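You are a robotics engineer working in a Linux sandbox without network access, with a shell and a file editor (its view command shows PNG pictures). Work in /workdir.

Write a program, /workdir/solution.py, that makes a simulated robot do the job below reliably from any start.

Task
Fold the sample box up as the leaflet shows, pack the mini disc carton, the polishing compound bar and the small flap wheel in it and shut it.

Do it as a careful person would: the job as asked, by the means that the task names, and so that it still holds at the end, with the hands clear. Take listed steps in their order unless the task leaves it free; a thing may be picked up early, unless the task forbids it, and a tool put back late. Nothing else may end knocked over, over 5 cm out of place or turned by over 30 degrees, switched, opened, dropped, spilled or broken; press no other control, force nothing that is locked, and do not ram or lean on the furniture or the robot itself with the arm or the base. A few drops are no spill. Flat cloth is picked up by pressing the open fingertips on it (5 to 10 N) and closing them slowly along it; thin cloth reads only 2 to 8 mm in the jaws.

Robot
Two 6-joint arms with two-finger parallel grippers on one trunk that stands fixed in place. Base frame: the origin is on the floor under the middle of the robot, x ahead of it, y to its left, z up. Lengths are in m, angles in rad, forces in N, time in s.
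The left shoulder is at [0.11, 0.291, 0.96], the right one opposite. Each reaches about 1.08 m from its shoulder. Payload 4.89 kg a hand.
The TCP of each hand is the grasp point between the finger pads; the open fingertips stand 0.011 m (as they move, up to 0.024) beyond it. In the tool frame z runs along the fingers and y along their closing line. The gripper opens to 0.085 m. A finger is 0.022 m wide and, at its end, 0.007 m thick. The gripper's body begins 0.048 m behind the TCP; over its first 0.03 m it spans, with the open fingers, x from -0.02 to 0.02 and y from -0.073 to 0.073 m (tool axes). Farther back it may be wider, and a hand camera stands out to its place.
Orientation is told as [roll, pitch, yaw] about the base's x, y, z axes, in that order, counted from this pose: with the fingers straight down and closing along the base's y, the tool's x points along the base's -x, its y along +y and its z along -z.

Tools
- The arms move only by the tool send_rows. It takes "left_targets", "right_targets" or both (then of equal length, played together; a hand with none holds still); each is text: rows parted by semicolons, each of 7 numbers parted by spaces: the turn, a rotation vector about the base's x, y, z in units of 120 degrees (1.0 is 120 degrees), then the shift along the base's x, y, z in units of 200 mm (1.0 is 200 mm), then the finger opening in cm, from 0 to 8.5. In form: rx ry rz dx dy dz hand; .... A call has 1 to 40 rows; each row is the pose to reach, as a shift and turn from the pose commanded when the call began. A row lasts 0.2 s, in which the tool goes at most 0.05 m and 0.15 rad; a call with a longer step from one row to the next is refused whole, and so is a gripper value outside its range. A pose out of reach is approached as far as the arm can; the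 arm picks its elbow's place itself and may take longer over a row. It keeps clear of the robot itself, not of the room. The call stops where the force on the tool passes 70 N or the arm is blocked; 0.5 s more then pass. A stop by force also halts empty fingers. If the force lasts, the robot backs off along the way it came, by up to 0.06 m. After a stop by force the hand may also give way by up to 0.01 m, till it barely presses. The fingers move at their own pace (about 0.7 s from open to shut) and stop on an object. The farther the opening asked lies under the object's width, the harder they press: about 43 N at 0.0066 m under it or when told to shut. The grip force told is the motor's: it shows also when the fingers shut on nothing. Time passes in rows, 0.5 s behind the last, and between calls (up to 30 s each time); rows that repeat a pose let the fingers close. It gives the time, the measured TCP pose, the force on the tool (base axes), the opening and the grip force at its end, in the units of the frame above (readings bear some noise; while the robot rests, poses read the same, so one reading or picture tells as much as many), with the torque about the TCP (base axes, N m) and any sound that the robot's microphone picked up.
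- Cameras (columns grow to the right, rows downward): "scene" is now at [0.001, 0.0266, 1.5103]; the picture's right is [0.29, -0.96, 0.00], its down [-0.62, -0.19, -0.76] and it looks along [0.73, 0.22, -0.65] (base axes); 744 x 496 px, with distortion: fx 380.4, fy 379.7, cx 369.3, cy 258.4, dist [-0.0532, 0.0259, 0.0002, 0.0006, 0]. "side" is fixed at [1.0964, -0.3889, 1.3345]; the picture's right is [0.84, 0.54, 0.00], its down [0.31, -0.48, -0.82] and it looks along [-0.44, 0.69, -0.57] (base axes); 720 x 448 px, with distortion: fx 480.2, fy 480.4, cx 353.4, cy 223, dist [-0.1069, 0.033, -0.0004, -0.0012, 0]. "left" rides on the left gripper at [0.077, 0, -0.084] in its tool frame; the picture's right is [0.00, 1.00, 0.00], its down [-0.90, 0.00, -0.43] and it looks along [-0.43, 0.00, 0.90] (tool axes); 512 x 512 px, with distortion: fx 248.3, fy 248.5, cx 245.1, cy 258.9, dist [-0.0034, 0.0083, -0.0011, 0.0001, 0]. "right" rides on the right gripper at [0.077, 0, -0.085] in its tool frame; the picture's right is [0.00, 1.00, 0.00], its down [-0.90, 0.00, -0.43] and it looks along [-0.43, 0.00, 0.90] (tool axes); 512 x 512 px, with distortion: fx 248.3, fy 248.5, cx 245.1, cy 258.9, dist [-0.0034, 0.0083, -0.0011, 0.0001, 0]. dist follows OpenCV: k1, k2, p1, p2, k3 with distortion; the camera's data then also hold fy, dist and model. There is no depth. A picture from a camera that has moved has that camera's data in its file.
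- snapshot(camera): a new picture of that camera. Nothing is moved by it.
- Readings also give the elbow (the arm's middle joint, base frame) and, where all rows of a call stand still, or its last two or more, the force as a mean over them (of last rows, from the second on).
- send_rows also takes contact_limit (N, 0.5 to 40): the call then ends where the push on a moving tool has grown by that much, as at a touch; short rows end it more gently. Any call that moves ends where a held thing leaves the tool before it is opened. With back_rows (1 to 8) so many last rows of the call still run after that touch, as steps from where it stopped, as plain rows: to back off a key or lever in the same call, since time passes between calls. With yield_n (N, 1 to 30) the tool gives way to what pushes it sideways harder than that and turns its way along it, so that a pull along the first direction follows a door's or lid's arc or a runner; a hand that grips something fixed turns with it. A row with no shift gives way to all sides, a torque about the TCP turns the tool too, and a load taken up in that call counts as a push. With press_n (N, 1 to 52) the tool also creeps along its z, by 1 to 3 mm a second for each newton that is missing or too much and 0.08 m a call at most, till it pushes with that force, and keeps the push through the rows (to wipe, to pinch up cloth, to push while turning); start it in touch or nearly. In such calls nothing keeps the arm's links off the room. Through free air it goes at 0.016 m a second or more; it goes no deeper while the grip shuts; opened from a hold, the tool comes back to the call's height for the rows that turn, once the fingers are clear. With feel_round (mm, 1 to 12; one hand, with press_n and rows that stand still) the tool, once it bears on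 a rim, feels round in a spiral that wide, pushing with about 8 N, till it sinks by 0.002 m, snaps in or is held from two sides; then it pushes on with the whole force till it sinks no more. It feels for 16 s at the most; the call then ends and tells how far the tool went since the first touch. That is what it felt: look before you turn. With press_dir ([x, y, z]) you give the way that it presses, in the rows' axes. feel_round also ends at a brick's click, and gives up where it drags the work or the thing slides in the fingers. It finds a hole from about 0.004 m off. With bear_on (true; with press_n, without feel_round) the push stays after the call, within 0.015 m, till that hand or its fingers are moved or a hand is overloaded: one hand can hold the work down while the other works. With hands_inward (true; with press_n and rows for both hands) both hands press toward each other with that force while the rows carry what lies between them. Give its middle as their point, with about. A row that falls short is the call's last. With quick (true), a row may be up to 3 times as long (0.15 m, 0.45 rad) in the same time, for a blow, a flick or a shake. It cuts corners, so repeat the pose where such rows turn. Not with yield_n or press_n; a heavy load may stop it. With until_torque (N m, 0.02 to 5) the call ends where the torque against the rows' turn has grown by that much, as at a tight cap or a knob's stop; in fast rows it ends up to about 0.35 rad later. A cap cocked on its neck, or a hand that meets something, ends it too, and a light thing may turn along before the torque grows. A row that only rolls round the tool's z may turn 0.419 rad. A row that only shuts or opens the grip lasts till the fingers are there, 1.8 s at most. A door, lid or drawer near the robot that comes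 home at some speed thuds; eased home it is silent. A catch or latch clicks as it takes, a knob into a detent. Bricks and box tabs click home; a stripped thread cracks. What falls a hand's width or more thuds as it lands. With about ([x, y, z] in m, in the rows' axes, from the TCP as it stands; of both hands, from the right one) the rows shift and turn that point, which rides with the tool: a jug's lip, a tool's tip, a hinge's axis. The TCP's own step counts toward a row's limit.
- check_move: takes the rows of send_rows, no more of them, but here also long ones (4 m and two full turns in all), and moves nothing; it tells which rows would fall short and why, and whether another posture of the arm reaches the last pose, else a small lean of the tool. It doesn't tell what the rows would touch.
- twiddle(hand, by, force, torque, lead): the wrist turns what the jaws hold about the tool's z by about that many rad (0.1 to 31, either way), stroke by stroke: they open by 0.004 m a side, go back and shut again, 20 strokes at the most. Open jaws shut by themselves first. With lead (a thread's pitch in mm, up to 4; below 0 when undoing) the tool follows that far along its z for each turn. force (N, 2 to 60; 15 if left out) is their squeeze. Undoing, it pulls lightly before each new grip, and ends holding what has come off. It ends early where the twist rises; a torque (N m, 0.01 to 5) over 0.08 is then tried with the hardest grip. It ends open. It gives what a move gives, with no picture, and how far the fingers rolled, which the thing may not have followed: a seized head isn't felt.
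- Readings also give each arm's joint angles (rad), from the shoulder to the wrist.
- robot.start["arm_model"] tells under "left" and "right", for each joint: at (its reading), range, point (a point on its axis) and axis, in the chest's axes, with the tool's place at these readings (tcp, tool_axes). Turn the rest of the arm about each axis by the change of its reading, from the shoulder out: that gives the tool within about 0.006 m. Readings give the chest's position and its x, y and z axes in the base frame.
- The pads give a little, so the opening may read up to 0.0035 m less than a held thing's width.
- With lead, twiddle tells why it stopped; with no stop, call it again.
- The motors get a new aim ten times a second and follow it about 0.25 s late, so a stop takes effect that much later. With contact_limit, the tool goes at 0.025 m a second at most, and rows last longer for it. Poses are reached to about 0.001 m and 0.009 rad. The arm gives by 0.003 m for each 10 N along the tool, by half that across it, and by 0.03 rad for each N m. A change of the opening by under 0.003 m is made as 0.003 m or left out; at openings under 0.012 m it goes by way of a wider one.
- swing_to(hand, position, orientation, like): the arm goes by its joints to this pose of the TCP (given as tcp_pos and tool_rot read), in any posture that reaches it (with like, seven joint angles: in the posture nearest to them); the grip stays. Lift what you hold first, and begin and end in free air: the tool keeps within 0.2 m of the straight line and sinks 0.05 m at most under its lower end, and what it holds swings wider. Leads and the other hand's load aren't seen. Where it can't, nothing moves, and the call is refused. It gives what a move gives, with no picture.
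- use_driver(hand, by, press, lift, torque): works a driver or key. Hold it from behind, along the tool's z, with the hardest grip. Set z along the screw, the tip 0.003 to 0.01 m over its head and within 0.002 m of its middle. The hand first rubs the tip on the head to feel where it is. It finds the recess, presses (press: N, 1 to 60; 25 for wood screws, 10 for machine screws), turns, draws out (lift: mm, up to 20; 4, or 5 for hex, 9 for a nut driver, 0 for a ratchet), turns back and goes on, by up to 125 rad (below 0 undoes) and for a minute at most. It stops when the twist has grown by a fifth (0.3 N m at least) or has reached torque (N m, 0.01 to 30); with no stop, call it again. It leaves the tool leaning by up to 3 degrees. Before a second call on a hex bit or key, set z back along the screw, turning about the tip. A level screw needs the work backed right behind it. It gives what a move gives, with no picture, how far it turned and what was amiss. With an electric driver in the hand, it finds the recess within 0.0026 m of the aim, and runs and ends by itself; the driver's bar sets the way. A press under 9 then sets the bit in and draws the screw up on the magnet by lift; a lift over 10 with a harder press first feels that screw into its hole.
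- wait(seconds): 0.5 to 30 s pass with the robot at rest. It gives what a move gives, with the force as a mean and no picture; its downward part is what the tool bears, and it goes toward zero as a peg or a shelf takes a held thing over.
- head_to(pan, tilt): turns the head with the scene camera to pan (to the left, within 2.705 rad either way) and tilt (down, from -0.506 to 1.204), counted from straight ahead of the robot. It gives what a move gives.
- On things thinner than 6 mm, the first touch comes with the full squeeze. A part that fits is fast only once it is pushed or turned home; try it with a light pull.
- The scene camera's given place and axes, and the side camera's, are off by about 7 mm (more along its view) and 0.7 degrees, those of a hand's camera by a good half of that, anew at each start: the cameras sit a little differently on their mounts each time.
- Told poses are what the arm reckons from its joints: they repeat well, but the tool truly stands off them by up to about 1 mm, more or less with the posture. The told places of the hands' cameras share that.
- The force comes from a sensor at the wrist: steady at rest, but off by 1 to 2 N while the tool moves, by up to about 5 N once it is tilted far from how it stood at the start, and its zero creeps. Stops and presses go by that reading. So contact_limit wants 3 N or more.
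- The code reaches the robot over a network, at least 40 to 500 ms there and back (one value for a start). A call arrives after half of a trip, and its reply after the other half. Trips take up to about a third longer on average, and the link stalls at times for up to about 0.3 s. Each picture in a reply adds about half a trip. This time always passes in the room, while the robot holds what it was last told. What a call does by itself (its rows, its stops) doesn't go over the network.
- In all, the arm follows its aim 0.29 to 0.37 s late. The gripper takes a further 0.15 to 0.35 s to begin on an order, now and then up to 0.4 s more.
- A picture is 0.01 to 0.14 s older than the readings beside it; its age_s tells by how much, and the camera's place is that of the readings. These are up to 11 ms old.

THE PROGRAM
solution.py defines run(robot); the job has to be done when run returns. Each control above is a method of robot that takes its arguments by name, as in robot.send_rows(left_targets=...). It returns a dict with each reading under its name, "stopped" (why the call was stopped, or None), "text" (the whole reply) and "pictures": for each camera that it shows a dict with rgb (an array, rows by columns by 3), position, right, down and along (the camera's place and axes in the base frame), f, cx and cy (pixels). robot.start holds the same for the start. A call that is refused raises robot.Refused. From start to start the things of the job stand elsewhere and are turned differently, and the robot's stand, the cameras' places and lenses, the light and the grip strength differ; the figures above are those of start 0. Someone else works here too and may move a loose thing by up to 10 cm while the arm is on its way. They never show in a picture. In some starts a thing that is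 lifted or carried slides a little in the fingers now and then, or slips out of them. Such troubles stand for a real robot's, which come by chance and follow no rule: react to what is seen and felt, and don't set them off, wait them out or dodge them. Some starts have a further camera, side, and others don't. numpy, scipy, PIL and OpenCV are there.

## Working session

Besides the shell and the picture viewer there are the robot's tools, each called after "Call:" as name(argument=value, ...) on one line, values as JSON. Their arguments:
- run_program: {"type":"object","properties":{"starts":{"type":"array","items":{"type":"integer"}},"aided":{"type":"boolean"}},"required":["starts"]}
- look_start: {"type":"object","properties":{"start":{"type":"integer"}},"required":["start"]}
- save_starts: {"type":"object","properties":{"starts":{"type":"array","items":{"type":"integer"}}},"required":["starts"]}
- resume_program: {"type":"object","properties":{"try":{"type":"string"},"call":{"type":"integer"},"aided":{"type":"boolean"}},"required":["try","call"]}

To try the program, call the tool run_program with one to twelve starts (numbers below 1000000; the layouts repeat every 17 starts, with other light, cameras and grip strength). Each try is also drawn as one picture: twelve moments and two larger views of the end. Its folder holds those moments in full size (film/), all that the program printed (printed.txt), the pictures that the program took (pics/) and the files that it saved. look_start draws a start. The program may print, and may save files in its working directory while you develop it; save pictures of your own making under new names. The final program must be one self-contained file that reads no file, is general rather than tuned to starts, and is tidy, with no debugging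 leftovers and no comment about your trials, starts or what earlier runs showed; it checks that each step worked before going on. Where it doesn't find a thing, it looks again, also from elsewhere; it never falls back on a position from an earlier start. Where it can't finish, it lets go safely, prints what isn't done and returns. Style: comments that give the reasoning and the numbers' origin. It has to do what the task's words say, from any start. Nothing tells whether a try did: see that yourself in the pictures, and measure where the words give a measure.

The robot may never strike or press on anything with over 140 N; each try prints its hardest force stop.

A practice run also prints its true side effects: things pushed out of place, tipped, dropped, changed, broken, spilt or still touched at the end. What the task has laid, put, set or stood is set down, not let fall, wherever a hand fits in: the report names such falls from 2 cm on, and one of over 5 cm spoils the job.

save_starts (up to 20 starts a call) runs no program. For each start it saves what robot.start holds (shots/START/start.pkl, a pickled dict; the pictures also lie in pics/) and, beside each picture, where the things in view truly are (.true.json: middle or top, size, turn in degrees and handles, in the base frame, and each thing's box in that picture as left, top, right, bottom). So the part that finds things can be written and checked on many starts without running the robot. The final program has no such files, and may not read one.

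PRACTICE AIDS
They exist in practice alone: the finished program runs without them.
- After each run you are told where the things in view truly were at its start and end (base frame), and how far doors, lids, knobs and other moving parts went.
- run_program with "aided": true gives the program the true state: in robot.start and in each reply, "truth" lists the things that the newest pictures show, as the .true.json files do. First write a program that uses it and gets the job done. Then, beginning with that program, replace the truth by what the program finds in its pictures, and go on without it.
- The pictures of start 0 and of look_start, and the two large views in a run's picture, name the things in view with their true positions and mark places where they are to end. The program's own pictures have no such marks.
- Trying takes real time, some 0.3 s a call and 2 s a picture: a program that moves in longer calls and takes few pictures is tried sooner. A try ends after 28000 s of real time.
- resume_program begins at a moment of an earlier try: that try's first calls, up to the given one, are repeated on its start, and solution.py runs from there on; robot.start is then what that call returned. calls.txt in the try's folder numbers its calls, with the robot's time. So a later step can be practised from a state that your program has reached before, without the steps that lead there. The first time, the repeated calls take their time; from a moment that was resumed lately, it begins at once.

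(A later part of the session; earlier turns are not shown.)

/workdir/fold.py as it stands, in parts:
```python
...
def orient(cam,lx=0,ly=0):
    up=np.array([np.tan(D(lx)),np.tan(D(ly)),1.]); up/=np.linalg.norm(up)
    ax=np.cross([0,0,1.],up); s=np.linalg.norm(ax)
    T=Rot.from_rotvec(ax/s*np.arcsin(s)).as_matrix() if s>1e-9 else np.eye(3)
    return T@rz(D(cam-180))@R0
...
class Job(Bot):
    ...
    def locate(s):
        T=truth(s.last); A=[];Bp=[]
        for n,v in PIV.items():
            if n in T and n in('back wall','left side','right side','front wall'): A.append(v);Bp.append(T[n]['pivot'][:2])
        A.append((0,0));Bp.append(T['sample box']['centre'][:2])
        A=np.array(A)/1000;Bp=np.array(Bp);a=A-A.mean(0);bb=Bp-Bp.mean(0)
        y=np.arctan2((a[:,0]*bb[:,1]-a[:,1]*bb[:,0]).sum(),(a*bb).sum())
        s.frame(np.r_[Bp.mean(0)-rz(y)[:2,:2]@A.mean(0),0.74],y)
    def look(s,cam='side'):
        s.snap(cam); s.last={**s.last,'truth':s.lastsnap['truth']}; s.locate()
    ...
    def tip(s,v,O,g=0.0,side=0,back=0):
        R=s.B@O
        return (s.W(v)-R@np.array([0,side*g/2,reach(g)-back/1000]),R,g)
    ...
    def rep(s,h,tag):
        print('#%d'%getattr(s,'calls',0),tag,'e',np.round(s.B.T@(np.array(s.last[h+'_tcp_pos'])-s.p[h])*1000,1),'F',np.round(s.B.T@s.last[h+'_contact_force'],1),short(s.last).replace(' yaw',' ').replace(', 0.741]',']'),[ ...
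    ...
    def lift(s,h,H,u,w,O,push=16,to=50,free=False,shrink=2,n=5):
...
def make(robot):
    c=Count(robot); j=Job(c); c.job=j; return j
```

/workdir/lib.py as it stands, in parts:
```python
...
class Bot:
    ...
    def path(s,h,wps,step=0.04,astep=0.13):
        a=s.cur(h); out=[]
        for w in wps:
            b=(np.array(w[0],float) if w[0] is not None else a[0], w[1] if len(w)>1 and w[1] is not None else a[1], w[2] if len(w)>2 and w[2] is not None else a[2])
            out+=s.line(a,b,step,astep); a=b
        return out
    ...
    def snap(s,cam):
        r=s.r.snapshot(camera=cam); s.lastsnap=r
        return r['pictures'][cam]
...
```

```bash
cd /workdir; ls; cat solution.py
```

```text
__pycache__
cam.py
crop.py
dev.py
fold.py
geo.py
kin.py
lib.py
montage.py
opt.py
opt2.py
opt3.py
pics
runs
shots
solution.py
stages.py
start0
t1.py
tview.py
v
import sys; sys.path.insert(0,'/workdir')
from stages import *
def run(robot):
    j=make(robot); j.look(); sides(j); j.rep=lambda *a:0; ears(j); del j.rep; HIDE.append('back ear'); front(j)
```

```bash
cd /workdir; cat lib.py; cat fold.py; cat stages.py
```

```text
import numpy as np, cv2, pickle, json
from scipy.spatial.transform import Rotation as Rot, Slerp
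R0=np.diag([-1.,1.,-1.])
def rpy2R(r): return Rot.from_euler('xyz',r).as_matrix()@R0
def R2rpy(R): return Rot.from_matrix(R@R0).as_euler('xyz')
def rx(a): return Rot.from_rotvec([a,0,0]).as_matrix()
def ry(a): return Rot.from_rotvec([0,a,0]).as_matrix()
def rz(a): return Rot.from_rotvec([0,0,a]).as_matrix()
D=np.radians
def ang(A,B): return np.linalg.norm(Rot.from_matrix(A@B.T).as_rotvec())
class Bot:
    def __init__(s,robot):
        s.r=robot; s.last=robot.start; s.p={}; s.R={}; s.g={}
        for h in('left','right'):
            s.sync(h); s.g[h]=min(0.085,s.last[h+'_grip_width'])
    def sync(s,h):
        s.p[h]=np.array(s.last[h+'_tcp_pos']); s.R[h]=rpy2R(s.last[h+'_tool_rot'])
    def rows(s,h,poses):
        out=[]
        for p,R,g in poses:
            rv=Rot.from_matrix(R@s.R[h].T).as_rotvec()/D(120); d=(p-s.p[h])/0.2
            out.append(' '.join('%.5f'%v for v in (*rv,*d))+' %.3f'%(g*100))
        return '; '.join(out)
    def line(s,a,b,step=0.04,astep=0.13,n=None):
        p0,Ra,g0=a; p1,Rb,g1=b
        if n is None: n=int(max(1,np.ceil(np.linalg.norm(p1-p0)/step),np.ceil(ang(Ra,Rb)/astep)))
        rv=Rot.from_matrix(Rb@Ra.T).as_rotvec()
        return [(p0+(p1-p0)*k/n,Rot.from_rotvec(rv*k/n).as_matrix()@Ra,g1) for k in range(1,n+1)]
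    def cur(s,h): return (s.p[h],s.R[h],s.g[h])
    def play(s,paths,**kw):
        n=max(len(v) for v in paths.values())
        paths={h:v+[v[-1]]*(n-len(v)) for h,v in paths.items()}
        for i in range(0,n,40):
            a={h+'_targets':s.rows(h,v[i:i+40]) for h,v in paths.items()}
            s.last=s.r.send_rows(**a,**kw)
            for h,v in paths.items():
                s.p[h],s.R[h],s.g[h]=v[min(i+39,n-1)]
            short=[k for k in s.last if 'out of reach' in k]
            if short:
                print('SHORT',short[0][:10],s.last[short[0]])
                for h in paths: s.sync(h)
                break
            if s.last['stopped']:
                'as was asked' in s.last['stopped'] or print('STOPPED',s.last['stopped'][:150])
                for h in paths: s.sync(h)
                break
        return s.last
    def path(s,h,wps,step=0.04,astep=0.13):
        a=s.cur(h); out=[]
        for w in wps:
            b=(np.array(w[0],float) if w[0] is not None else a[0], w[1] if len(w)>1 and w[1] is not None else a[1], w[2] if len(w)>2 and w[2] is not None else a[2])
            out+=s.line(a,b,step,astep); a=b
        return out
    def go(s,h,*wps,step=0.04,astep=0.13,**kw):
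        return s.play({h:s.path(h,wps,step,astep)},**kw)
    def snap(s,cam):
        r=s.r.snapshot(camera=cam); s.lastsnap=r
        return r['pictures'][cam]
    def show(s,h,tag=''):
        l=s.last
        print(tag,h,'t',l['t'],'p',l[h+'_tcp_pos'],'err',np.round((np.array(l[h+'_tcp_pos'])-s.p[h])*1000,1),'aerr',round(ang(rpy2R(l[h+'_tool_rot']),s.R[h]),3),'F',l[h+'_contact_force'],'w',l[h+'_grip_width'],'gf',l[h+'_gripper_force'],l['stopped'])

HIDE=[]
PIV={'left lid wing':(-87,219.2),'right lid wing':(87,219.2),'lid':(0,137.7),'lid flap':(0,300.5),'back wall':(0,86.5),'left side':(-91.5,0),'right side':(91.5,0),'front wall':(0,-86.5),'wall top':(0,-137.7),'inner wall':(0,-144.3),'left back ear':(-117.7,83),'right back ear':(117.7,83),'left front ear':(-117.7,-83),'right front ear':(117.7,-83)}
def truth(r): return {t['name'].replace('sample box ',''):t for t in r.get('truth',[])}
def angles(r): return {n:t['now'] for n,t in truth(r).items() if 'now' in t}
def short(r):
    T=truth(r); b=T.get('sample box',{})
    return str(b.get('centre'))+' yaw %s tilt %s '%(b.get('yaw'),b.get('tilt'))+' '.join('%s=%.0f'%(''.join(w[0] for w in n.split()) if n!='lid' else 'lid',a) for n,a in sorted(angles(r).items()) if abs(a)>1.5 and not any(k in n for k in HIDE))
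def flatpose(r):
    T=truth(r); A=[(0,0)];B=[T['sample box']['centre'][:2]]
    for n,v in PIV.items():
        if n in T and all(abs(x)<1 for x in angles(r).values()) or n in T and n in('back wall','left side','right side','front wall'):
            A.append(np.array(v)/1000);B.append(T[n]['pivot'][:2])
    A=np.array(A);B=np.array(B);a=A-A.mean(0);bb=B-B.mean(0)
    y=np.arctan2((a[:,0]*bb[:,1]-a[:,1]*bb[:,0]).sum(),(a*bb).sum())
    c=B.mean(0)-rz(y)[:2,:2]@A.mean(0)
    return np.r_[c,0.74],y
def reach(g): return 0.011+np.sqrt(0.0575**2-(g/2-0.0055)**2)-0.044
import numpy as np
from lib import *
import kin
L,Rr='left','right'
def orient(cam,lx=0,ly=0):
    up=np.array([np.tan(D(lx)),np.tan(D(ly)),1.]); up/=np.linalg.norm(up)
    ax=np.cross([0,0,1.],up); s=np.linalg.norm(ax)
    T=Rot.from_rotvec(ax/s*np.arcsin(s)).as_matrix() if s>1e-9 else np.eye(3)
    return T@rz(D(cam-180))@R0
def V(*a): return np.array(a,float)
class Job(Bot):
    def __init__(s,robot):
        super().__init__(robot); s.verbose=True
    def frame(s,c,yaw): s.c=np.array(c,float); s.yaw=yaw; s.B=rz(yaw)
    def locate(s):
        T=truth(s.last); A=[];Bp=[]
        for n,v in PIV.items():
            if n in T and n in('back wall','left side','right side','front wall'): A.append(v);Bp.append(T[n]['pivot'][:2])
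        A.append((0,0));Bp.append(T['sample box']['centre'][:2])
        A=np.array(A)/1000;Bp=np.array(Bp);a=A-A.mean(0);bb=Bp-Bp.mean(0)
        y=np.arctan2((a[:,0]*bb[:,1]-a[:,1]*bb[:,0]).sum(),(a*bb).sum())
        s.frame(np.r_[Bp.mean(0)-rz(y)[:2,:2]@A.mean(0),0.74],y)
    def look(s,cam='side'):
        s.snap(cam); s.last={**s.last,'truth':s.lastsnap['truth']}; s.locate()
    def W(s,v): return s.c+s.B@np.asarray(v,float)/1000
    def tip(s,v,O,g=0.0,side=0,back=0):
        R=s.B@O
        return (s.W(v)-R@np.array([0,side*g/2,reach(g)-back/1000]),R,g)
    def ball(s,v,O): return s.tip(v,O,back=12.5)
    def where(s,h):
        return s.B.T@(s.p[h]+s.R[h][:,2]*reach(s.g[h])-s.c)*1000
    def rep(s,h,tag):
        print('#%d'%getattr(s,'calls',0),tag,'e',np.round(s.B.T@(np.array(s.last[h+'_tcp_pos'])-s.p[h])*1000,1),'F',np.round(s.B.T@s.last[h+'_contact_force'],1),short(s.last).replace(' yaw',' ').replace(', 0.741]',']'),[l for l in s.last['text'].split('\n') if 'sound' in l or 'heard' in l or 'click' in l] or '')
    def up(s,h,z=150):
        s.go(h,(s.p[h]+V(0,0,max(0.02,z/1000-s.where(h)[2]/1000)),)); s.sync(h)
    def park(s,h):
        s.up(h)
        y=0.33 if h==L else -0.33
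        s.go(h,((0.5,y+(s.c[1] if h==L else 0)*0.7,1.0),R0))
    def standby(s,*hands):
        for h in hands:
            if s.where(h)[2]<140: s.up(h)
        s.play({h:s.path(h,[s.tip((-20,270,200),orient(135,0,10)) if h==L else s.tip((-110,-250,200),orient(210,-15,-10))]) for h in hands})
    def touch(s,h,x,y,O):
        s.go(h,s.tip((x,y,150),O),s.tip((x,y,18),O))
        s.go(h,s.tip((x,y,-5),O),contact_limit=5,step=0.002)
    def drag(s,c,yaw):
        G={L:(0,250,orient(150,0,10)),Rr:(-30,-115,orient(210,-15,-10))}
        for h in G: s.touch(h,*G[h])
        s.last=s.r.send_rows(**{h+'_targets':';'.join(['0 0 0 0 0 0 0']*5) for h in G},press_n=15,press_dir=[0,0,-1])
        for h in G: s.sync(h); s.rep(h,'press')
        a={h:s.where(h) for h in G}; c0,y0=s.c.copy(),s.yaw; P={h:[] for h in G}
        n=int(max(np.linalg.norm(c-c0)/0.012,abs(yaw-y0)/0.03))+1
        for k in range(1,n+1):
            s.frame(c0+(c-c0)*k/n,y0+(yaw-y0)*k/n)
            for h in G: P[h].append(s.tip(a[h],G[h][2]))
        s.play(P,press_n=15,press_dir=[0,0,-1])
        for h in G: s.sync(h); s.rep(h,'drag')
        s.play({h:s.path(h,[(s.p[h]+V(0,0,0.1),)]) for h in G})
    def hold(s,h,x,y,O,n=30):
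        s.go(h,s.tip((x,y,150),O),s.tip((x,y,18),O))
        s.go(h,s.tip((x,y,-5),O),contact_limit=5,step=0.002)
        s.last=s.r.send_rows(**{h+'_targets':';'.join(['0 0 0 0 0 0 0']*10)},press_n=n,bear_on=True,press_dir=[0,0,-1]); s.sync(h)
    def press(s,h,n,d,rows=6,**kw):
        s.last=s.r.send_rows(**{h+'_targets':';'.join(['0 0 0 0 0 0 %.2f'%(s.g[h]*100)]*rows)},press_n=n,press_dir=[float(x) for x in d],**kw); s.sync(h)
    def lift(s,h,H,u,w,O,push=16,to=50,free=False,shrink=2,n=5):
        H=V(*H,0);u=V(*u,0); Z=V(0,0,1)
        P=lambda r,z: s.tip(H+u*(r+6.5)+Z*z,O)
        s.go(h,P(w+6,120),P(w+6,12))
        if free: s.go(h,P(w+6,-5),step=0.005)
        else: s.go(h,P(w+6,-5),contact_limit=4,step=0.001)
        z0=s.where(h)[2]
        s.press(h,push,-s.B@u,10); F=s.B.T@s.last[h+'_contact_force']
        r=(s.where(h)-H)@u-6.5
        s.go(h,*[P(r-w+(w-shrink*a/to)*np.cos(D(a)),z0+(w-3-shrink*a/to)*np.sin(D(a))) for a in np.linspace(0,to,n+1)[1:]],step=0.045); s.rep(h,'lift r=%.1f z0=%.1f F0=%s'%(r,z0,F.round(1)))
        s.go(h,P(w*np.cos(D(to))+14,w*np.sin(D(to))+2),P(w+12,w*np.sin(D(to))+2),step=0.025); s.sync(h)
    def arc(s,H,u,r,a,O):
        H=V(*H,1.4);u=V(*u,0); Z=V(0,0,1); a=D(a)
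        v=H+(u*np.cos(a)+Z*np.sin(a))*r+(u*np.sin(a)-Z*np.cos(a))*14.4
        v[2]=max(v[2],12.5+2+11*abs(O[2,0]))
        return s.ball(v,O)
    def over(s,h,H,u,w,O,a0,a1,dwell=8,O2=None,H2=None):
        r=w-9; O2=O if O2 is None else O2; H2=H if H2 is None else H2
        p0=s.arc(H2,u,w+8,a0,O2)
        s.go(h,(p0[0]+s.B@V(*u,0)*0.005,p0[1]))
        s.go(h,*[s.arc(H2,u,r,a,O2) for a in list(np.arange(a0+15,a1,8))+[a1]],step=0.012)
        s.last=s.r.wait(seconds=dwell); s.rep(h,'over')
        s.go(h,*[s.arc(H2,u,r,a,O2) for a in np.arange(a1,80,-10)],step=0.015)
        s.up(h,110); s.rep(h,'rest')
    def ear(s,h,sx,sy,O,to=150,dwell=8):
        d=V(0,sy,0); n=V(-sx,0,0); H=V(sx*91.5,sy*83,0)
        def P(a,r=42,off=14.4,up=0):
            a=D(a); return s.ball(H+(d*np.cos(a)+n*np.sin(a))*r+(d*np.sin(a)-n*np.cos(a))*off+V(0,0,36+up),O)
        s.go(h,P(-35,off=22,up=80),P(-35,off=22))
        s.go(h,*[P(a) for a in range(-30,to+1,10)],step=0.012)
        s.last=s.r.wait(seconds=dwell)
        s.go(h,*[P(a) for a in range(to,69,-10)],step=0.015)
        s.go(h,P(70,up=80)); s.rep(h,'rest')
class Count:
    def __init__(s,r): s.r=r; s.start=r.start; s.Refused=r.Refused; s.job=None
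    def __getattr__(s,n):
        f=getattr(s.r,n)
        def g(**k):
            s.job.calls=getattr(s.job,'calls',0)+1
            return f(**k)
        return g
def make(robot):
    c=Count(robot); j=Job(c); c.job=j; return j
from fold import *
def place(j,edge):
    for k in range(3):
        c=V(edge+0.103,0.12,0.74)
        if np.linalg.norm(c-j.c)<0.012 and abs(j.yaw)<D(3): break
        j.drag(c+(c-j.c)*0.1,-j.yaw*0.1); j.locate()
    j.standby(L,Rr); j.look()
def sides(j,held=False):
    if not held: j.hold(L,52,0,orient(70,20,22),35)
    j.locate()
    j.lift(Rr,(-91.5,10),(-1,0),51.5,orient(270,-15,0),free=True,push=12)
    j.over(Rr,(-91.5,10),(-1,0),51.5,orient(270,-15,0),15,168)
    j.standby(Rr); j.standby(L); j.look()
    j.hold(Rr,-26,-5,orient(183,-24,-12),35); j.locate()
    j.lift(L,(91.5,5),(1,0),51.5,orient(90))
    j.over(L,(91.5,5),(1,0),51.5,orient(90),15,162,O2=orient(90,5,12),H2=(91.5,25))
    j.standby(L); j.up(Rr); j.look()
def ears(j):
    j.hold(Rr,-24,-5,orient(180,-30,-3),25); j.locate()
    j.ear(L,1,1,orient(150,0,10)); j.up(L); j.locate()
    j.ear(L,1,-1,orient(75,2,3)); j.standby(L); j.up(Rr); j.look()
    j.hold(Rr,-10,-55,orient(165,-18,-25),25); j.locate()
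    j.ear(L,-1,1,orient(180,0,10))
    j.standby(L); j.standby(Rr); j.look()
    j.hold(L,0,32,orient(180,0,26),35); j.locate()
    j.ear(Rr,-1,-1,orient(185,-12,-12)); j.up(Rr)
def front(j,lean=-18):
    j.locate(); O=orient(180,lean,0); h=Rr; dz=11*abs(np.sin(D(lean)))
    j.lift(h,(0,-141),(0,-1),53,O,push=14,to=50,n=5); j.rep(h,'rest')
    B=lambda y,z: j.tip((0,y,z+dz),O)
    j.go(h,B(-215,40),B(-215,1.5),B(-199,1.5),step=0.015)
    j.go(h,*[B(-86.5-100*np.cos(D(e))-12.5,100*np.sin(D(e))-16) for e in(12,20,28,36,44)],B(-130,58),step=0.015); j.rep(h,'-130')
    for w in((-100,59),(-85,59),(-72,58),(-62,54),(-58,46),(-56,36)):
        j.go(h,B(*w),step=0.005); j.rep(h,str(w))
    j.last=j.r.wait(seconds=6); j.rep(h,'dwell'); j.snap('side')
    j.go(h,B(-56,56),B(-60,75),B(-90,100),B(-130,115),B(-160,130),step=0.015); j.rep(h,'rest')
def tuck(j,lean=-18):
    h=Rr; O0=orient(180,lean,0)
    def A(y,z,t,g):     # inner edge of the outer finger's tip
        return j.tip((0,y+g/2*np.cos(D(t)),z+g/2*np.sin(D(t))),rx(D(t))@O0,g/1000)
    j.go(h,A(-190,90,50,85),A(-165,55,50,85)); j.go(h,A(-120,28,50,85),step=0.01); j.rep(h,'in'); j.snap('side')
    for k,w in enumerate([(-100,30,50,70),(-88,32,48,60),(-88,35,30,50),(-88,35,15,42),(-88,28,0,33),(-88,18,0,20),(-88,10,0,13)]):
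        j.go(h,A(*w),step=0.006,astep=0.06); j.rep(h,'%s w%.0f'%(w,j.last['right_grip_width']*1000))
        if k in(1,3,4): j.snap('side')
    j.go(h,*[A(-83.2,8,0,0)]*4); j.rep(h,'shut'); print(j.last['right_grip_width'])
    j.go(h,*[A(-98.2,10,0,30)]*4); j.up(h); j.rep(h,'up'); j.snap('side')
```

```bash
cd /workdir; ls runs; tail -30 runs/025_start13/calls.txt | cut -c1-150; cat runs/025_start13/printed.txt | tail -20 | cut -c1-260; ls start0/pics
```

```text
002_start3
003_start3
004_start13
005_start13
006_start13
007_start13
008_start13
009_start13
010_start13
011_start13
012_start13
013_start13
014_start13
015_start13
016_start13
017_start13
018_start13
019_start13
020_start13
021_start13
022_start13
023_start13
024_start13
025_start13
74 201.4 s send_rows
75 203.6 s send_rows
76 205.2 s send_rows
77 207.4 s send_rows
78 207.5 s snapshot
79 211.5 s send_rows
80 214.2 s send_rows
81 217.0 s send_rows
82 220.2 s send_rows
83 224.8 s send_rows
84 233.4 s wait
85 236.0 s send_rows
86 237.3 s send_rows
87 238.7 s send_rows
88 240.7 s send_rows
89 244.0 s send_rows
90 246.8 s send_rows
91 248.6 s send_rows
92 249.8 s send_rows
93 251.8 s send_rows
94 254.2 s send_rows
95 256.5 s send_rows
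96 258.1 s send_rows
97 259.5 s send_rows
98 260.9 s send_rows
99 262.1 s send_rows
100 263.5 s send_rows
101 270.1 s wait
102 270.2 s snapshot
103 273.7 s send_rows
#8 lift r=46.1 z0=-5.0 F0=[-11.3  -0.3   3.2] e [-0.5  0.1  2.3] F [-13.   -1.    7.1] [0.694, 0.112]  -2.0 tilt 0 ls=48 
#12 over e [-2.8  1.   3.3] F [-9.1 -0.6  7.3] [0.696, 0.112]  -2.0 tilt 0 lbe=-71 lfe=-71 ls=158 
#14 rest e [0. 0. 0.] F [ 0.1 -0.6 -0.4] [0.696, 0.112]  -2.0 tilt 0 lbe=-39 lfe=-39 ls=94 
#26 lift r=49.1 z0=-0.1 F0=[15.2  1.   0.9] e [-0.4  0.7  3.7] F [12.2  2.   8.9] [0.694, 0.113]  -2.0 tilt 0 lbe=-39 lfe=-39 ls=94 rs=52 
#30 over e [2.9 0.5 3.8] F [ 8.2 -0.1  6.3] [0.693, 0.114]  -1.0 tilt 0 lbe=-39 lfe=-39 ls=94 rbe=-62 rfe=-62 rs=156 
#32 rest e [0. 0. 0.] F [ 0.4 -0.8  0. ] [0.693, 0.114]  -1.0 tilt 0 lbe=-39 lfe=-39 ls=94 rbe=-33 rfe=-33 rs=92 
#80 lift r=50.2 z0=3.2 F0=[ -1.1 -12.2   4.1] e [-0.2  0.2  2.7] F [  0.1 -11.9   8.4] [0.696, 0.114]  -2.0 tilt 0 iw=34 lfe=88 ls=85 rfe=86 rs=84 wt=18 
#81 rest e [0. 0. 0.] F [0.7 0.1 0.7] [0.696, 0.114]  -2.0 tilt 0 iw=12 lfe=88 ls=85 rfe=86 rs=84 wt=4 
#83 -130 e [ 1.1 -0.7  0.6] F [ 2.1 -4.2  1.3] [0.696, 0.114]  -2.0 tilt 0 fw=23 iw=68 lfe=88 ls=85 rfe=86 rs=84 wt=25 
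#84 (-100, 59) e [ 0.9 -0.3  1.5] F [ 1.5 -4.2  2.9] [0.696, 0.114]  -2.0 tilt 0 fw=44 iw=81 lfe=88 ls=85 rfe=86 rs=84 wt=25 
#85 (-85, 59) e [ 0.9 -0.5  1.4] F [ 1.1 -2.9  3.2] [0.696, 0.114]  -2.0 tilt 0 fw=56 iw=84 lfe=88 ls=85 rfe=86 rs=84 wt=25 
#86 (-72, 58) e [0.5 0.1 1.7] F [ 0.5 -2.7  3.2] [0.696, 0.114]  -2.0 tilt 0 fw=66 iw=84 lfe=88 ls=85 rfe=86 rs=84 wt=24 
#87 (-62, 54) e [ 0.7 -0.   1.7] F [-0.4 -2.2  3.9] [0.696, 0.114]  -2.0 tilt 0 fw=74 iw=86 lfe=88 ls=85 rfe=87 rs=84 wt=24 
#88 (-58, 46) e [0.8 0.3 2.4] F [ 0.3 -1.6  5.1] [0.696, 0.114]  -2.0 tilt 0 fw=80 iw=94 lfe=88 ls=86 rfe=88 rs=86 wt=24 
#89 (-56, 36) e [0.5 1.  2.7] F [-0.5 -0.   5.9] [0.696, 0.114]  -2.0 tilt 0 fw=85 iw=107 lfe=89 ls=88 rfe=89 rs=88 wt=24 
#90 dwell e [0.6 0.8 1.7] F [ 0.1 -0.1  4.9] [0.696, 0.114]  -2.0 tilt 0 fw=85 iw=109 lfe=89 ls=88 rfe=89 rs=88 wt=24 
#92 rest e [0.4 0.4 0.3] F [ 0.5 -0.2  0.4] [0.696, 0.114]  -2.0 tilt 0 fw=48 iw=63 lfe=88 ls=88 rfe=87 rs=88 wt=11 
000_left.json
000_left.png
000_right.json
000_right.png
000_scene.json
000_scene.png
000_side.json
000_side.png
```

View /workdir/start0/pics/000_scene.png

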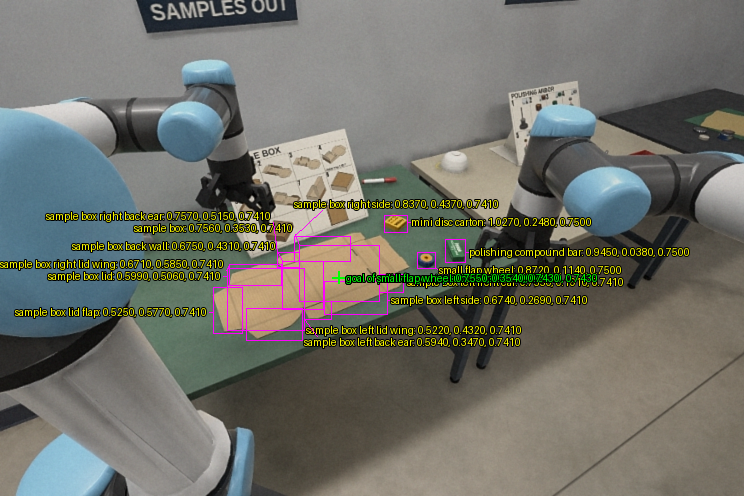

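```bash
cd /workdir; for r in 018 021 023 024; do echo == $r; grep -E 'iw=|fw=' runs/${r}_start13/printed.txt | sed -E 's/\[0\.[0-9]+, 0\.[0-9]+\] +[-0-9.]+ tilt 0//' | cut -c1-170; done; cat runs/025_start13/calls.txt | sed -n 62,92p | tr '\n' ';'
```

```text
== 018
== 021
#5 lift r=49.8 z0=3.4 F0=[ -0.3 -15.    4.1] e [0.1 2.2 3.4] F [ 1.5 -8.6  9.1]  iw=48 lfe=90 ls=72 rfe=89 rs=72 wt=17 
#8 -70 e [ 1.1 -0.6  1.4] F [ 2.4 -2.1  3.8]  fw=79 iw=54 lfe=90 ls=72 rfe=89 rs=72 wt=18 
#9 -52 e [ 1.  -0.8  2.3] F [ 0.9 -2.8  5. ]  fw=95 iw=52 lfe=107 ls=73 rfe=106 rs=74 wt=16 
#10 z56 e [ 1.  -4.5 12.2] F [ -4.4 -15.8  24.3]  fw=96 iw=52 lfe=112 ls=74 rfe=114 rs=74 wt=20 
#11 z46 e [ 1.2 -4.1 20.1] F [ -6.9 -19.2  37.8]  fw=96 iw=52 lfe=115 ls=75 rfe=116 rs=75 wt=23 
#12 z36 e [ 1.2 -2.  28.2] F [ -8.5 -14.4  52.1]  fw=96 iw=54 lfe=117 ls=76 rfe=118 rs=76 wt=25 
#14 dwell e [ 1.5 -2.4 23.5] F [ -6.5 -14.1  44.3]  fw=94 iw=52 lfe=121 ls=82 rfe=123 rs=82 wt=38 
#15 rest e [ 0.7 -1.   0. ] F [ 0.4 -0.4  0.5]  fw=54 iw=29 lfe=90 ls=77 rfe=89 rs=78 wt=18 
#17 in e [ 1.  -0.9 -0.1] F [ 1.2 -1.2  0.5]  fw=54 iw=29 lfe=90 ls=77 rfe=89 rs=78 wt=18 
#19 (-100, 30, 50, 70) w70 e [ 0.9 -0.9 -0.6] F [ 2.3 -2.9  0.2]  fw=62 iw=28 lfe=90 ls=77 rfe=89 rs=78 wt=18 
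#20 (-88, 32, 48, 60) w66 e [ 1.6 -3.3  1. ] F [ 2.5 -8.8  2. ]  fw=76 iw=29 lfe=90 ls=77 rfe=89 rs=78 wt=14 
#22 (-88, 35, 30, 50) w58 e [ 1.1 -3.8 -2.6] F [ 3.1 -7.8  0.9] [0.694, 0.116, 0.742]  -1.0 tilt 0 fw=72 iw=51 lfe=90 ls=77 rfe=89 rs=78 wt=20 
#23 (-88, 35, 15, 42) w52 e [ 1.4 -2.  -2.4] F [ 3.7 -3.6  1.1] [0.694, 0.116, 0.742]  -1.0 tilt 0 fw=73 iw=66 lfe=90 ls=77 rfe=89 rs=78 wt=20 
#25 (-88, 28, 0, 33) w50 e [ 1.4 -0.4  2.2] F [3.2 0.  3. ]  fw=78 iw=81 lfe=92 ls=78 rfe=89 rs=78 wt=16 
#27 (-88, 18, 0, 20) w51 e [ 1.7  1.9 10.2] F [ 2.5  3.7 18.7]  fw=73 iw=84 lfe=85 ls=79 rfe=89 rs=78 wt=16 
#28 (-88, 10, 0, 13) w50 e [ 1.7 -2.8  9. ] F [-1.5 -8.5 19.5]  fw=65 iw=77 lfe=83 ls=78 rfe=84 rs=78 wt=24 
#29 shut e [ 1.6 -1.7 10.9] F [-1.3 -6.9 21.8]  fw=65 iw=77 lfe=83 ls=78 rfe=84 rs=78 wt=24 
#31 up e [0. 0. 0.] F [ 0.1 -0.4  0.2]  fw=54 iw=44 lfe=84 ls=76 rfe=84 rs=78 wt=18 
== 023
#77 lift r=50.3 z0=3.3 F0=[ -0.6 -14.1   3.1] e [0.3 3.3 4.1] F [ 1.7 -7.9  8.9]  iw=52 lfe=85 ls=76 rfe=87 rs=84 wt=16 
#80 -70 e [0.6 0.7 1.5] F [ 0.6 -2.3  3.6]  fw=80 iw=56 lfe=87 ls=76 rfe=88 rs=84 wt=16 
#81 -52 e [ 0.6 -0.5  1.9] F [ 0.7 -4.4  4.2]  fw=92 iw=56 lfe=98 ls=76 rfe=110 rs=84 wt=16 
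#82 z56 e [ 1.4 -2.5  8.7] F [ -0.5 -11.2  16.3]  fw=92 iw=71 lfe=99 ls=78 rfe=113 rs=84 wt=14 
#83 z46 e [ 1.4 -2.2 14.8] F [ -2.5 -12.8  27. ]  fw=92 iw=76 lfe=99 ls=79 rfe=112 rs=84 wt=16 
#84 z36 e [ 1.3 -0.9 21. ] F [ -3.9 -10.2  38.7]  fw=92 iw=82 lfe=98 ls=80 rfe=107 rs=84 wt=16 
#86 dwell e [0.1 1.  1.8] F [ 1.1 -0.5  3.4]  fw=90 iw=111 lfe=91 ls=84 rfe=90 rs=85 wt=16 
#87 rest e [ 0.2 -0.3 -0.2] F [ 0.4 -0.3  0.3]  fw=51 iw=64 lfe=85 ls=80 rfe=88 rs=85 wt=6 
== 024
#3 in e [0.6 0.5 0.7] F [ 1.3 -1.1  0.7]  fw=51 iw=64 lfe=85 ls=79 rfe=88 rs=85 wt=6 
#5 (-100, 30, 50, 70) w71 e [ 0.4 -0.5  0.1] F [ 2.5 -3.4  0.5]  fw=67 iw=64 lfe=85 ls=79 rfe=88 rs=85 wt=6 
#6 (-88, 32, 48, 60) w66 e [ 0.8 -2.7  0.3] F [  1.  -10.5   1.2]  fw=80 iw=67 lfe=87 ls=79 rfe=88 rs=85 wt=2 
#8 (-88, 35, 30, 50) w56 e [ 0.5 -2.7 -2.9] F [ 3. -9.  0.] [0.704, 0.116, 0.742]  -1.0 tilt 0 fw=78 iw=92 lfe=87 ls=79 rfe=88 rs=85 wt=2 
#9 (-88, 35, 15, 42) w49 e [ 0.5 -2.2 -3. ] F [ 0.5 -7.   0.6] [0.704, 0.116, 0.742]  -1.0 tilt 0 fw=78 iw=107 lfe=88 ls=84 rfe=88 rs=85 wt=4 
#11 (-88, 28, 0, 33) w47 e [0.8 0.5 2.4] F [ 3.  -2.3  4.9]  fw=83 iw=115 lfe=89 ls=87 rfe=89 rs=87 wt=5 
#13 (-88, 18, 0, 20) w40 e [0.5 5.5 1.1] F [ 4.3 11.9  1.1]  fw=86 iw=128 lfe=89 ls=89 rfe=89 rs=89 wt=5 
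#14 (-88, 10, 0, 13) w25 e [0. 0. 0.] F [3.7 0.6 1.3]  fw=90 iw=137 lfe=90 ls=90 rfe=90 rs=90 wt=19 
#15 shut e [-0.7  2.7 -1.8] F [2.8 7.3 0.4]  fw=91 iw=134 lfe=90 ls=90 rfe=90 rs=90 wt=26 
#17 up e [0. 0. 0.] F [ 0.2 -0.5 -0.2]  fw=52 iw=78 lfe=85 ls=80 rfe=88 rs=90 wt=10 
62 166.8 s send_rows;63 169.7 s send_rows;64 171.2 s send_rows;65 171.4 s snapshot;66 175.0 s send_rows;67 177.6 s send_rows;68 180.4 s send_rows;69 183.0 s send_rows;70 187.6 s send_rows;71 196.2 s wait;72 198.9 s send_rows;73 200.1 s send_rows;74 201.4 s send_rows;75 203.6 s send_rows;76 205.2 s send_rows;77 207.4 s send_rows;78 207.5 s snapshot;79 211.5 s send_rows;80 214.2 s send_rows;81 217.0 s send_rows;82 220.2 s send_rows;83 224.8 s send_rows;84 233.4 s wait;85 236.0 s send_rows;86 237.3 s send_rows;87 238.7 s send_rows;88 240.7 s send_rows;89 244.0 s send_rows;90 246.8 s send_rows;91 248.6 s send_rows;92 249.8 s send_rows;
```

```bash
cd /workdir; cat >> stages.py <<'E'
def front(j,lean=-18):
    j.locate(); O=orient(180,lean,0); h=Rr; dz=11*abs(np.sin(D(lean)))
    j.lift(h,(0,-86.5),(0,-1),107.5,O,push=10,to=55,n=8,shrink=1); j.rep(h,'rest')
    B=lambda y,z: j.tip((0,y-6.5,z+dz),O)      # leading, lowest corner of the tip
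    j.go(h,B(-200,60),B(-200,25),step=0.015)
    j.go(h,*[B(-86.5-106*np.cos(D(e)),106*np.sin(D(e))-16) for e in(24,32,40,48,56,64,72,80)],step=0.015); j.rep(h,'80')
    for w in((-92,84),(-88,64),(-82,64),(-76,63),(-72,59),(-70,54),(-70,48),(-71,43)):
        j.go(h,B(*w),step=0.004); j.rep(h,str(w))
    j.last=j.r.wait(seconds=6); j.rep(h,'dwell'); j.snap('side')
E
cat > solution.py <<'E'
import sys; sys.path.insert(0,'/workdir')
from stages import *
def run(robot):
    j=make(robot); j.look(); HIDE.append('back ear'); front(j)
E
```

```text
(no output)
```

Call:
resume_program(try="025_start13", call=87, aided=true)

```text
start 13: the program ran to its end; ended at 273 s after 18 calls; force stops 0; side effects: sample box is still touched; picture: runs/026_start13/film.png
truly, at the start (base frame, m): sample box middle [0.73, -0.069, 0.741], turned -3.0 degrees; mini disc carton middle [0.683, -0.404, 0.75], turned 58.0 degrees; sample box inside top [0.73, -0.067, 0.743], turned -3.0 degrees; polishing compound bar middle [0.845, -0.463, 0.75], turned -105.0 degrees; small flap wheel middle [0.89, -0.325, 0.75], turned -159.0 degrees; sample box left back ear middle [0.619, 0.048, 0.741], turned to 0.0 degrees (shut 90.0, open 0.0); sample box left lid wing middle [0.635, 0.159, 0.741], turned to 0.0 degrees (shut 90.0, open 0.0); sample box back wall middle [0.736, 0.043, 0.741], turned to -0.0 degrees (shut 90.0, open 0.0); sample box lid middle [0.741, 0.15, 0.741], turned to 0.0 degrees (shut 90.0, open 0.0); sample box left side middle [0.613, -0.063, 0.741], turned to 0.0 degrees (shut 90.0, open 0.0); sample box right back ear middle [0.853, 0.037, 0.741], turned to 0.0 degrees (shut 90.0, open 0.0); sample box lid flap middle [0.747, 0.252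, 0.741], turned to 0.0 degrees (shut 90.0, open 0.0); sample box right lid wing middle [0.848, 0.148, 0.741], turned to 0.0 degrees (shut 90.0, open 0.0); sample box left front ear middle [0.608, -0.176, 0.741], turned to -0.0 degrees (shut 90.0, open 0.0); sample box right side middle [0.847, -0.075, 0.741], turned to 0.0 degrees (shut 90.0, open 0.0); sample box front wall middle [0.725, -0.181, 0.741], turned to -0.0 degrees (shut 90.0, open 0.0)
truly, at the end (base frame, m): sample box middle [0.696, 0.114, 0.741], turned -2.0 degrees; mini disc carton middle [0.683, -0.404, 0.75], turned 58.0 degrees; sample box inside top [0.696, 0.115, 0.743], turned -2.0 degrees; polishing compound bar middle [0.845, -0.463, 0.75], turned -105.0 degrees; small flap wheel middle [0.89, -0.325, 0.75], turned -159.0 degrees; sample box left front ear middle [0.628, 0.032, 0.769], turned to 88.1 degrees (shut 90.0, open 0.0); sample box back wall middle [0.7, 0.226, 0.741], turned to 0.2 degrees (shut 90.0, open 0.0); sample box front wall middle [0.691, 0.001, 0.742], turned to 0.9 degrees (shut 90.0, open 0.0); sample box left back ear middle [0.634, 0.199, 0.769], turned to 90.2 degrees (shut 90.0, open 0.0); sample box right back ear middle [0.765, 0.195, 0.77], turned to 87.7 degrees (shut 90.0, open 0.0); sample box right front ear middle [0.758, 0.026, 0.77], turned to 86.4 degrees (shut 90.0, open 0.0); sample box wall top middle [0.69, -0.027, 0.742], turned to -0.9 degrees (shut 90.0, open 0.0); sample box left side middle [0.602, 0.117, 0.767], turned to 85.2 degrees (shut 90.0, open 0.0); sample box right side middle [0.79, 0.11, 0.767], turned to 83.8 degrees (shut 90.0, open 0.0); sample box inner wall middle [0.689, -0.056, 0.742], turned to -0.9 degrees (shut 90.0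, open 0.0); sample box lid middle [0.705, 0.333, 0.742], turned to -0.2 degrees (shut 90.0, open 0.0)
truly, parts that move: sample box left back ear turns from 90 (shut) to 0 (open) degrees: 0 at the start, -70.6 to 152.3 on the way, 90.2 at the end; sample box left lid wing turns from 90 (shut) to 0 (open) degrees: 0 at the start, 0 to 0.4 on the way, 0.3 at the end; sample box back wall turns from 90 (shut) to 0 (open) degrees: -0 at the start, -0.3 to 0.2 on the way, 0.2 at the end; sample box lid turns from 90 (shut) to 0 (open) degrees: 0 at the start, -0.2 to 0.2 on the way, -0.2 at the end; sample box left side turns from 90 (shut) to 0 (open) degrees: 0 at the start, -0.1 to 158.5 on the way, 85.2 at the end; sample box right back ear turns from 90 (shut) to 0 (open) degrees: 0 at the start, -62.2 to 148.5 on the way, 87.7 at the end; sample box lid flap turns from 90 (shut) to 0 (open) degrees: 0 at the start, 0 to 0.3 on the way, 0.3 at the end; sample box right lid wing turns from 90 (shut) to 0 (open) degrees: 0 at the start, 0 to 0.3 on the way, 0.2 at the end
#5 lift r=105.6 z0=3.1 F0=[-0.3 -8.9  3.3] e [-0.1  2.9 -0.3] F [ 0.1 -1.1  0.3] [0.695, 0.114]  -2.0 tilt 0 lfe=88 ls=85 rfe=86 rs=84 
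#6 rest e [0. 0. 0.] F [ 0.7 -0.3  0.5] [0.695, 0.114]  -2.0 tilt 0 lfe=88 ls=85 rfe=86 rs=84 
#8 80 e [ 0.1 -0.2 -0.4] F [ 0.3 -0.9  0.5] [0.696, 0.114]  -2.0 tilt 0 lfe=88 ls=85 rfe=86 rs=84 
#9 (-92, 84) e [ 0.5 -0.2 -0.5] F [ 0.  -1.   0.6] [0.696, 0.114]  -2.0 tilt 0 lfe=88 ls=85 rfe=86 rs=84 
#10 (-88, 64) e [-0.3 -0.2 -0.5] F [ 0.7 -0.5  1.1] [0.696, 0.114]  -2.0 tilt 0 lfe=88 ls=85 rfe=86 rs=84 
#11 (-82, 64) e [ 0.2 -0.2 -0.1] F [ 0.5 -1.2  0.6] [0.696, 0.114]  -2.0 tilt 0 lfe=88 ls=85 rfe=86 rs=84 
#12 (-76, 63) e [-0.2 -0.2 -0.4] F [ 0.6 -1.4  0.9] [0.696, 0.114]  -2.0 tilt 0 lfe=88 ls=85 rfe=86 rs=84 
#13 (-72, 59) e [ 0.1  0.2 -0.1] F [ 0.5 -1.   0.9] [0.696, 0.114]  -2.0 tilt 0 lfe=88 ls=85 rfe=86 rs=84 
#14 (-70, 54) e [0.3 0.1 0.2] F [ 0.3 -0.5  0.9] [0.696, 0.114]  -2.0 tilt 0 lfe=88 ls=85 rfe=86 rs=84 
#15 (-70, 48) e [ 0.5  0.3 -0. ] F [ 0.5 -0.9  1.1] [0.696, 0.114]  -2.0 tilt 0 lfe=88 ls=85 rfe=86 rs=84 
#16 (-71, 43) e [ 0.3 -0.4 -0.5] F [ 0.7 -0.2  1.2] [0.696, 0.114]  -2.0 tilt 0 lfe=88 ls=85 rfe=86 rs=84 
#17 dwell e [ 0.2 -0.4 -0.6] F [ 0.6 -0.4  0.8] [0.696, 0.114]  -2.0 tilt 0 lfe=88 ls=85 rfe=86 rs=84
```

```bash
cd /workdir; sed -i 's/107.5,O,push=10,to=55,n=8,shrink=1/107.5,O,push=16,to=55,n=8,shrink=2/' stages.py; sed -i "s/short(s.last).replace(' yaw',' ').replace(', 0.741\]',']')/short(s.last).replace(' yaw',' ').replace(', 0.741]',']').replace(' tilt 0','')/" fold.py
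```

```text
(no output)
```

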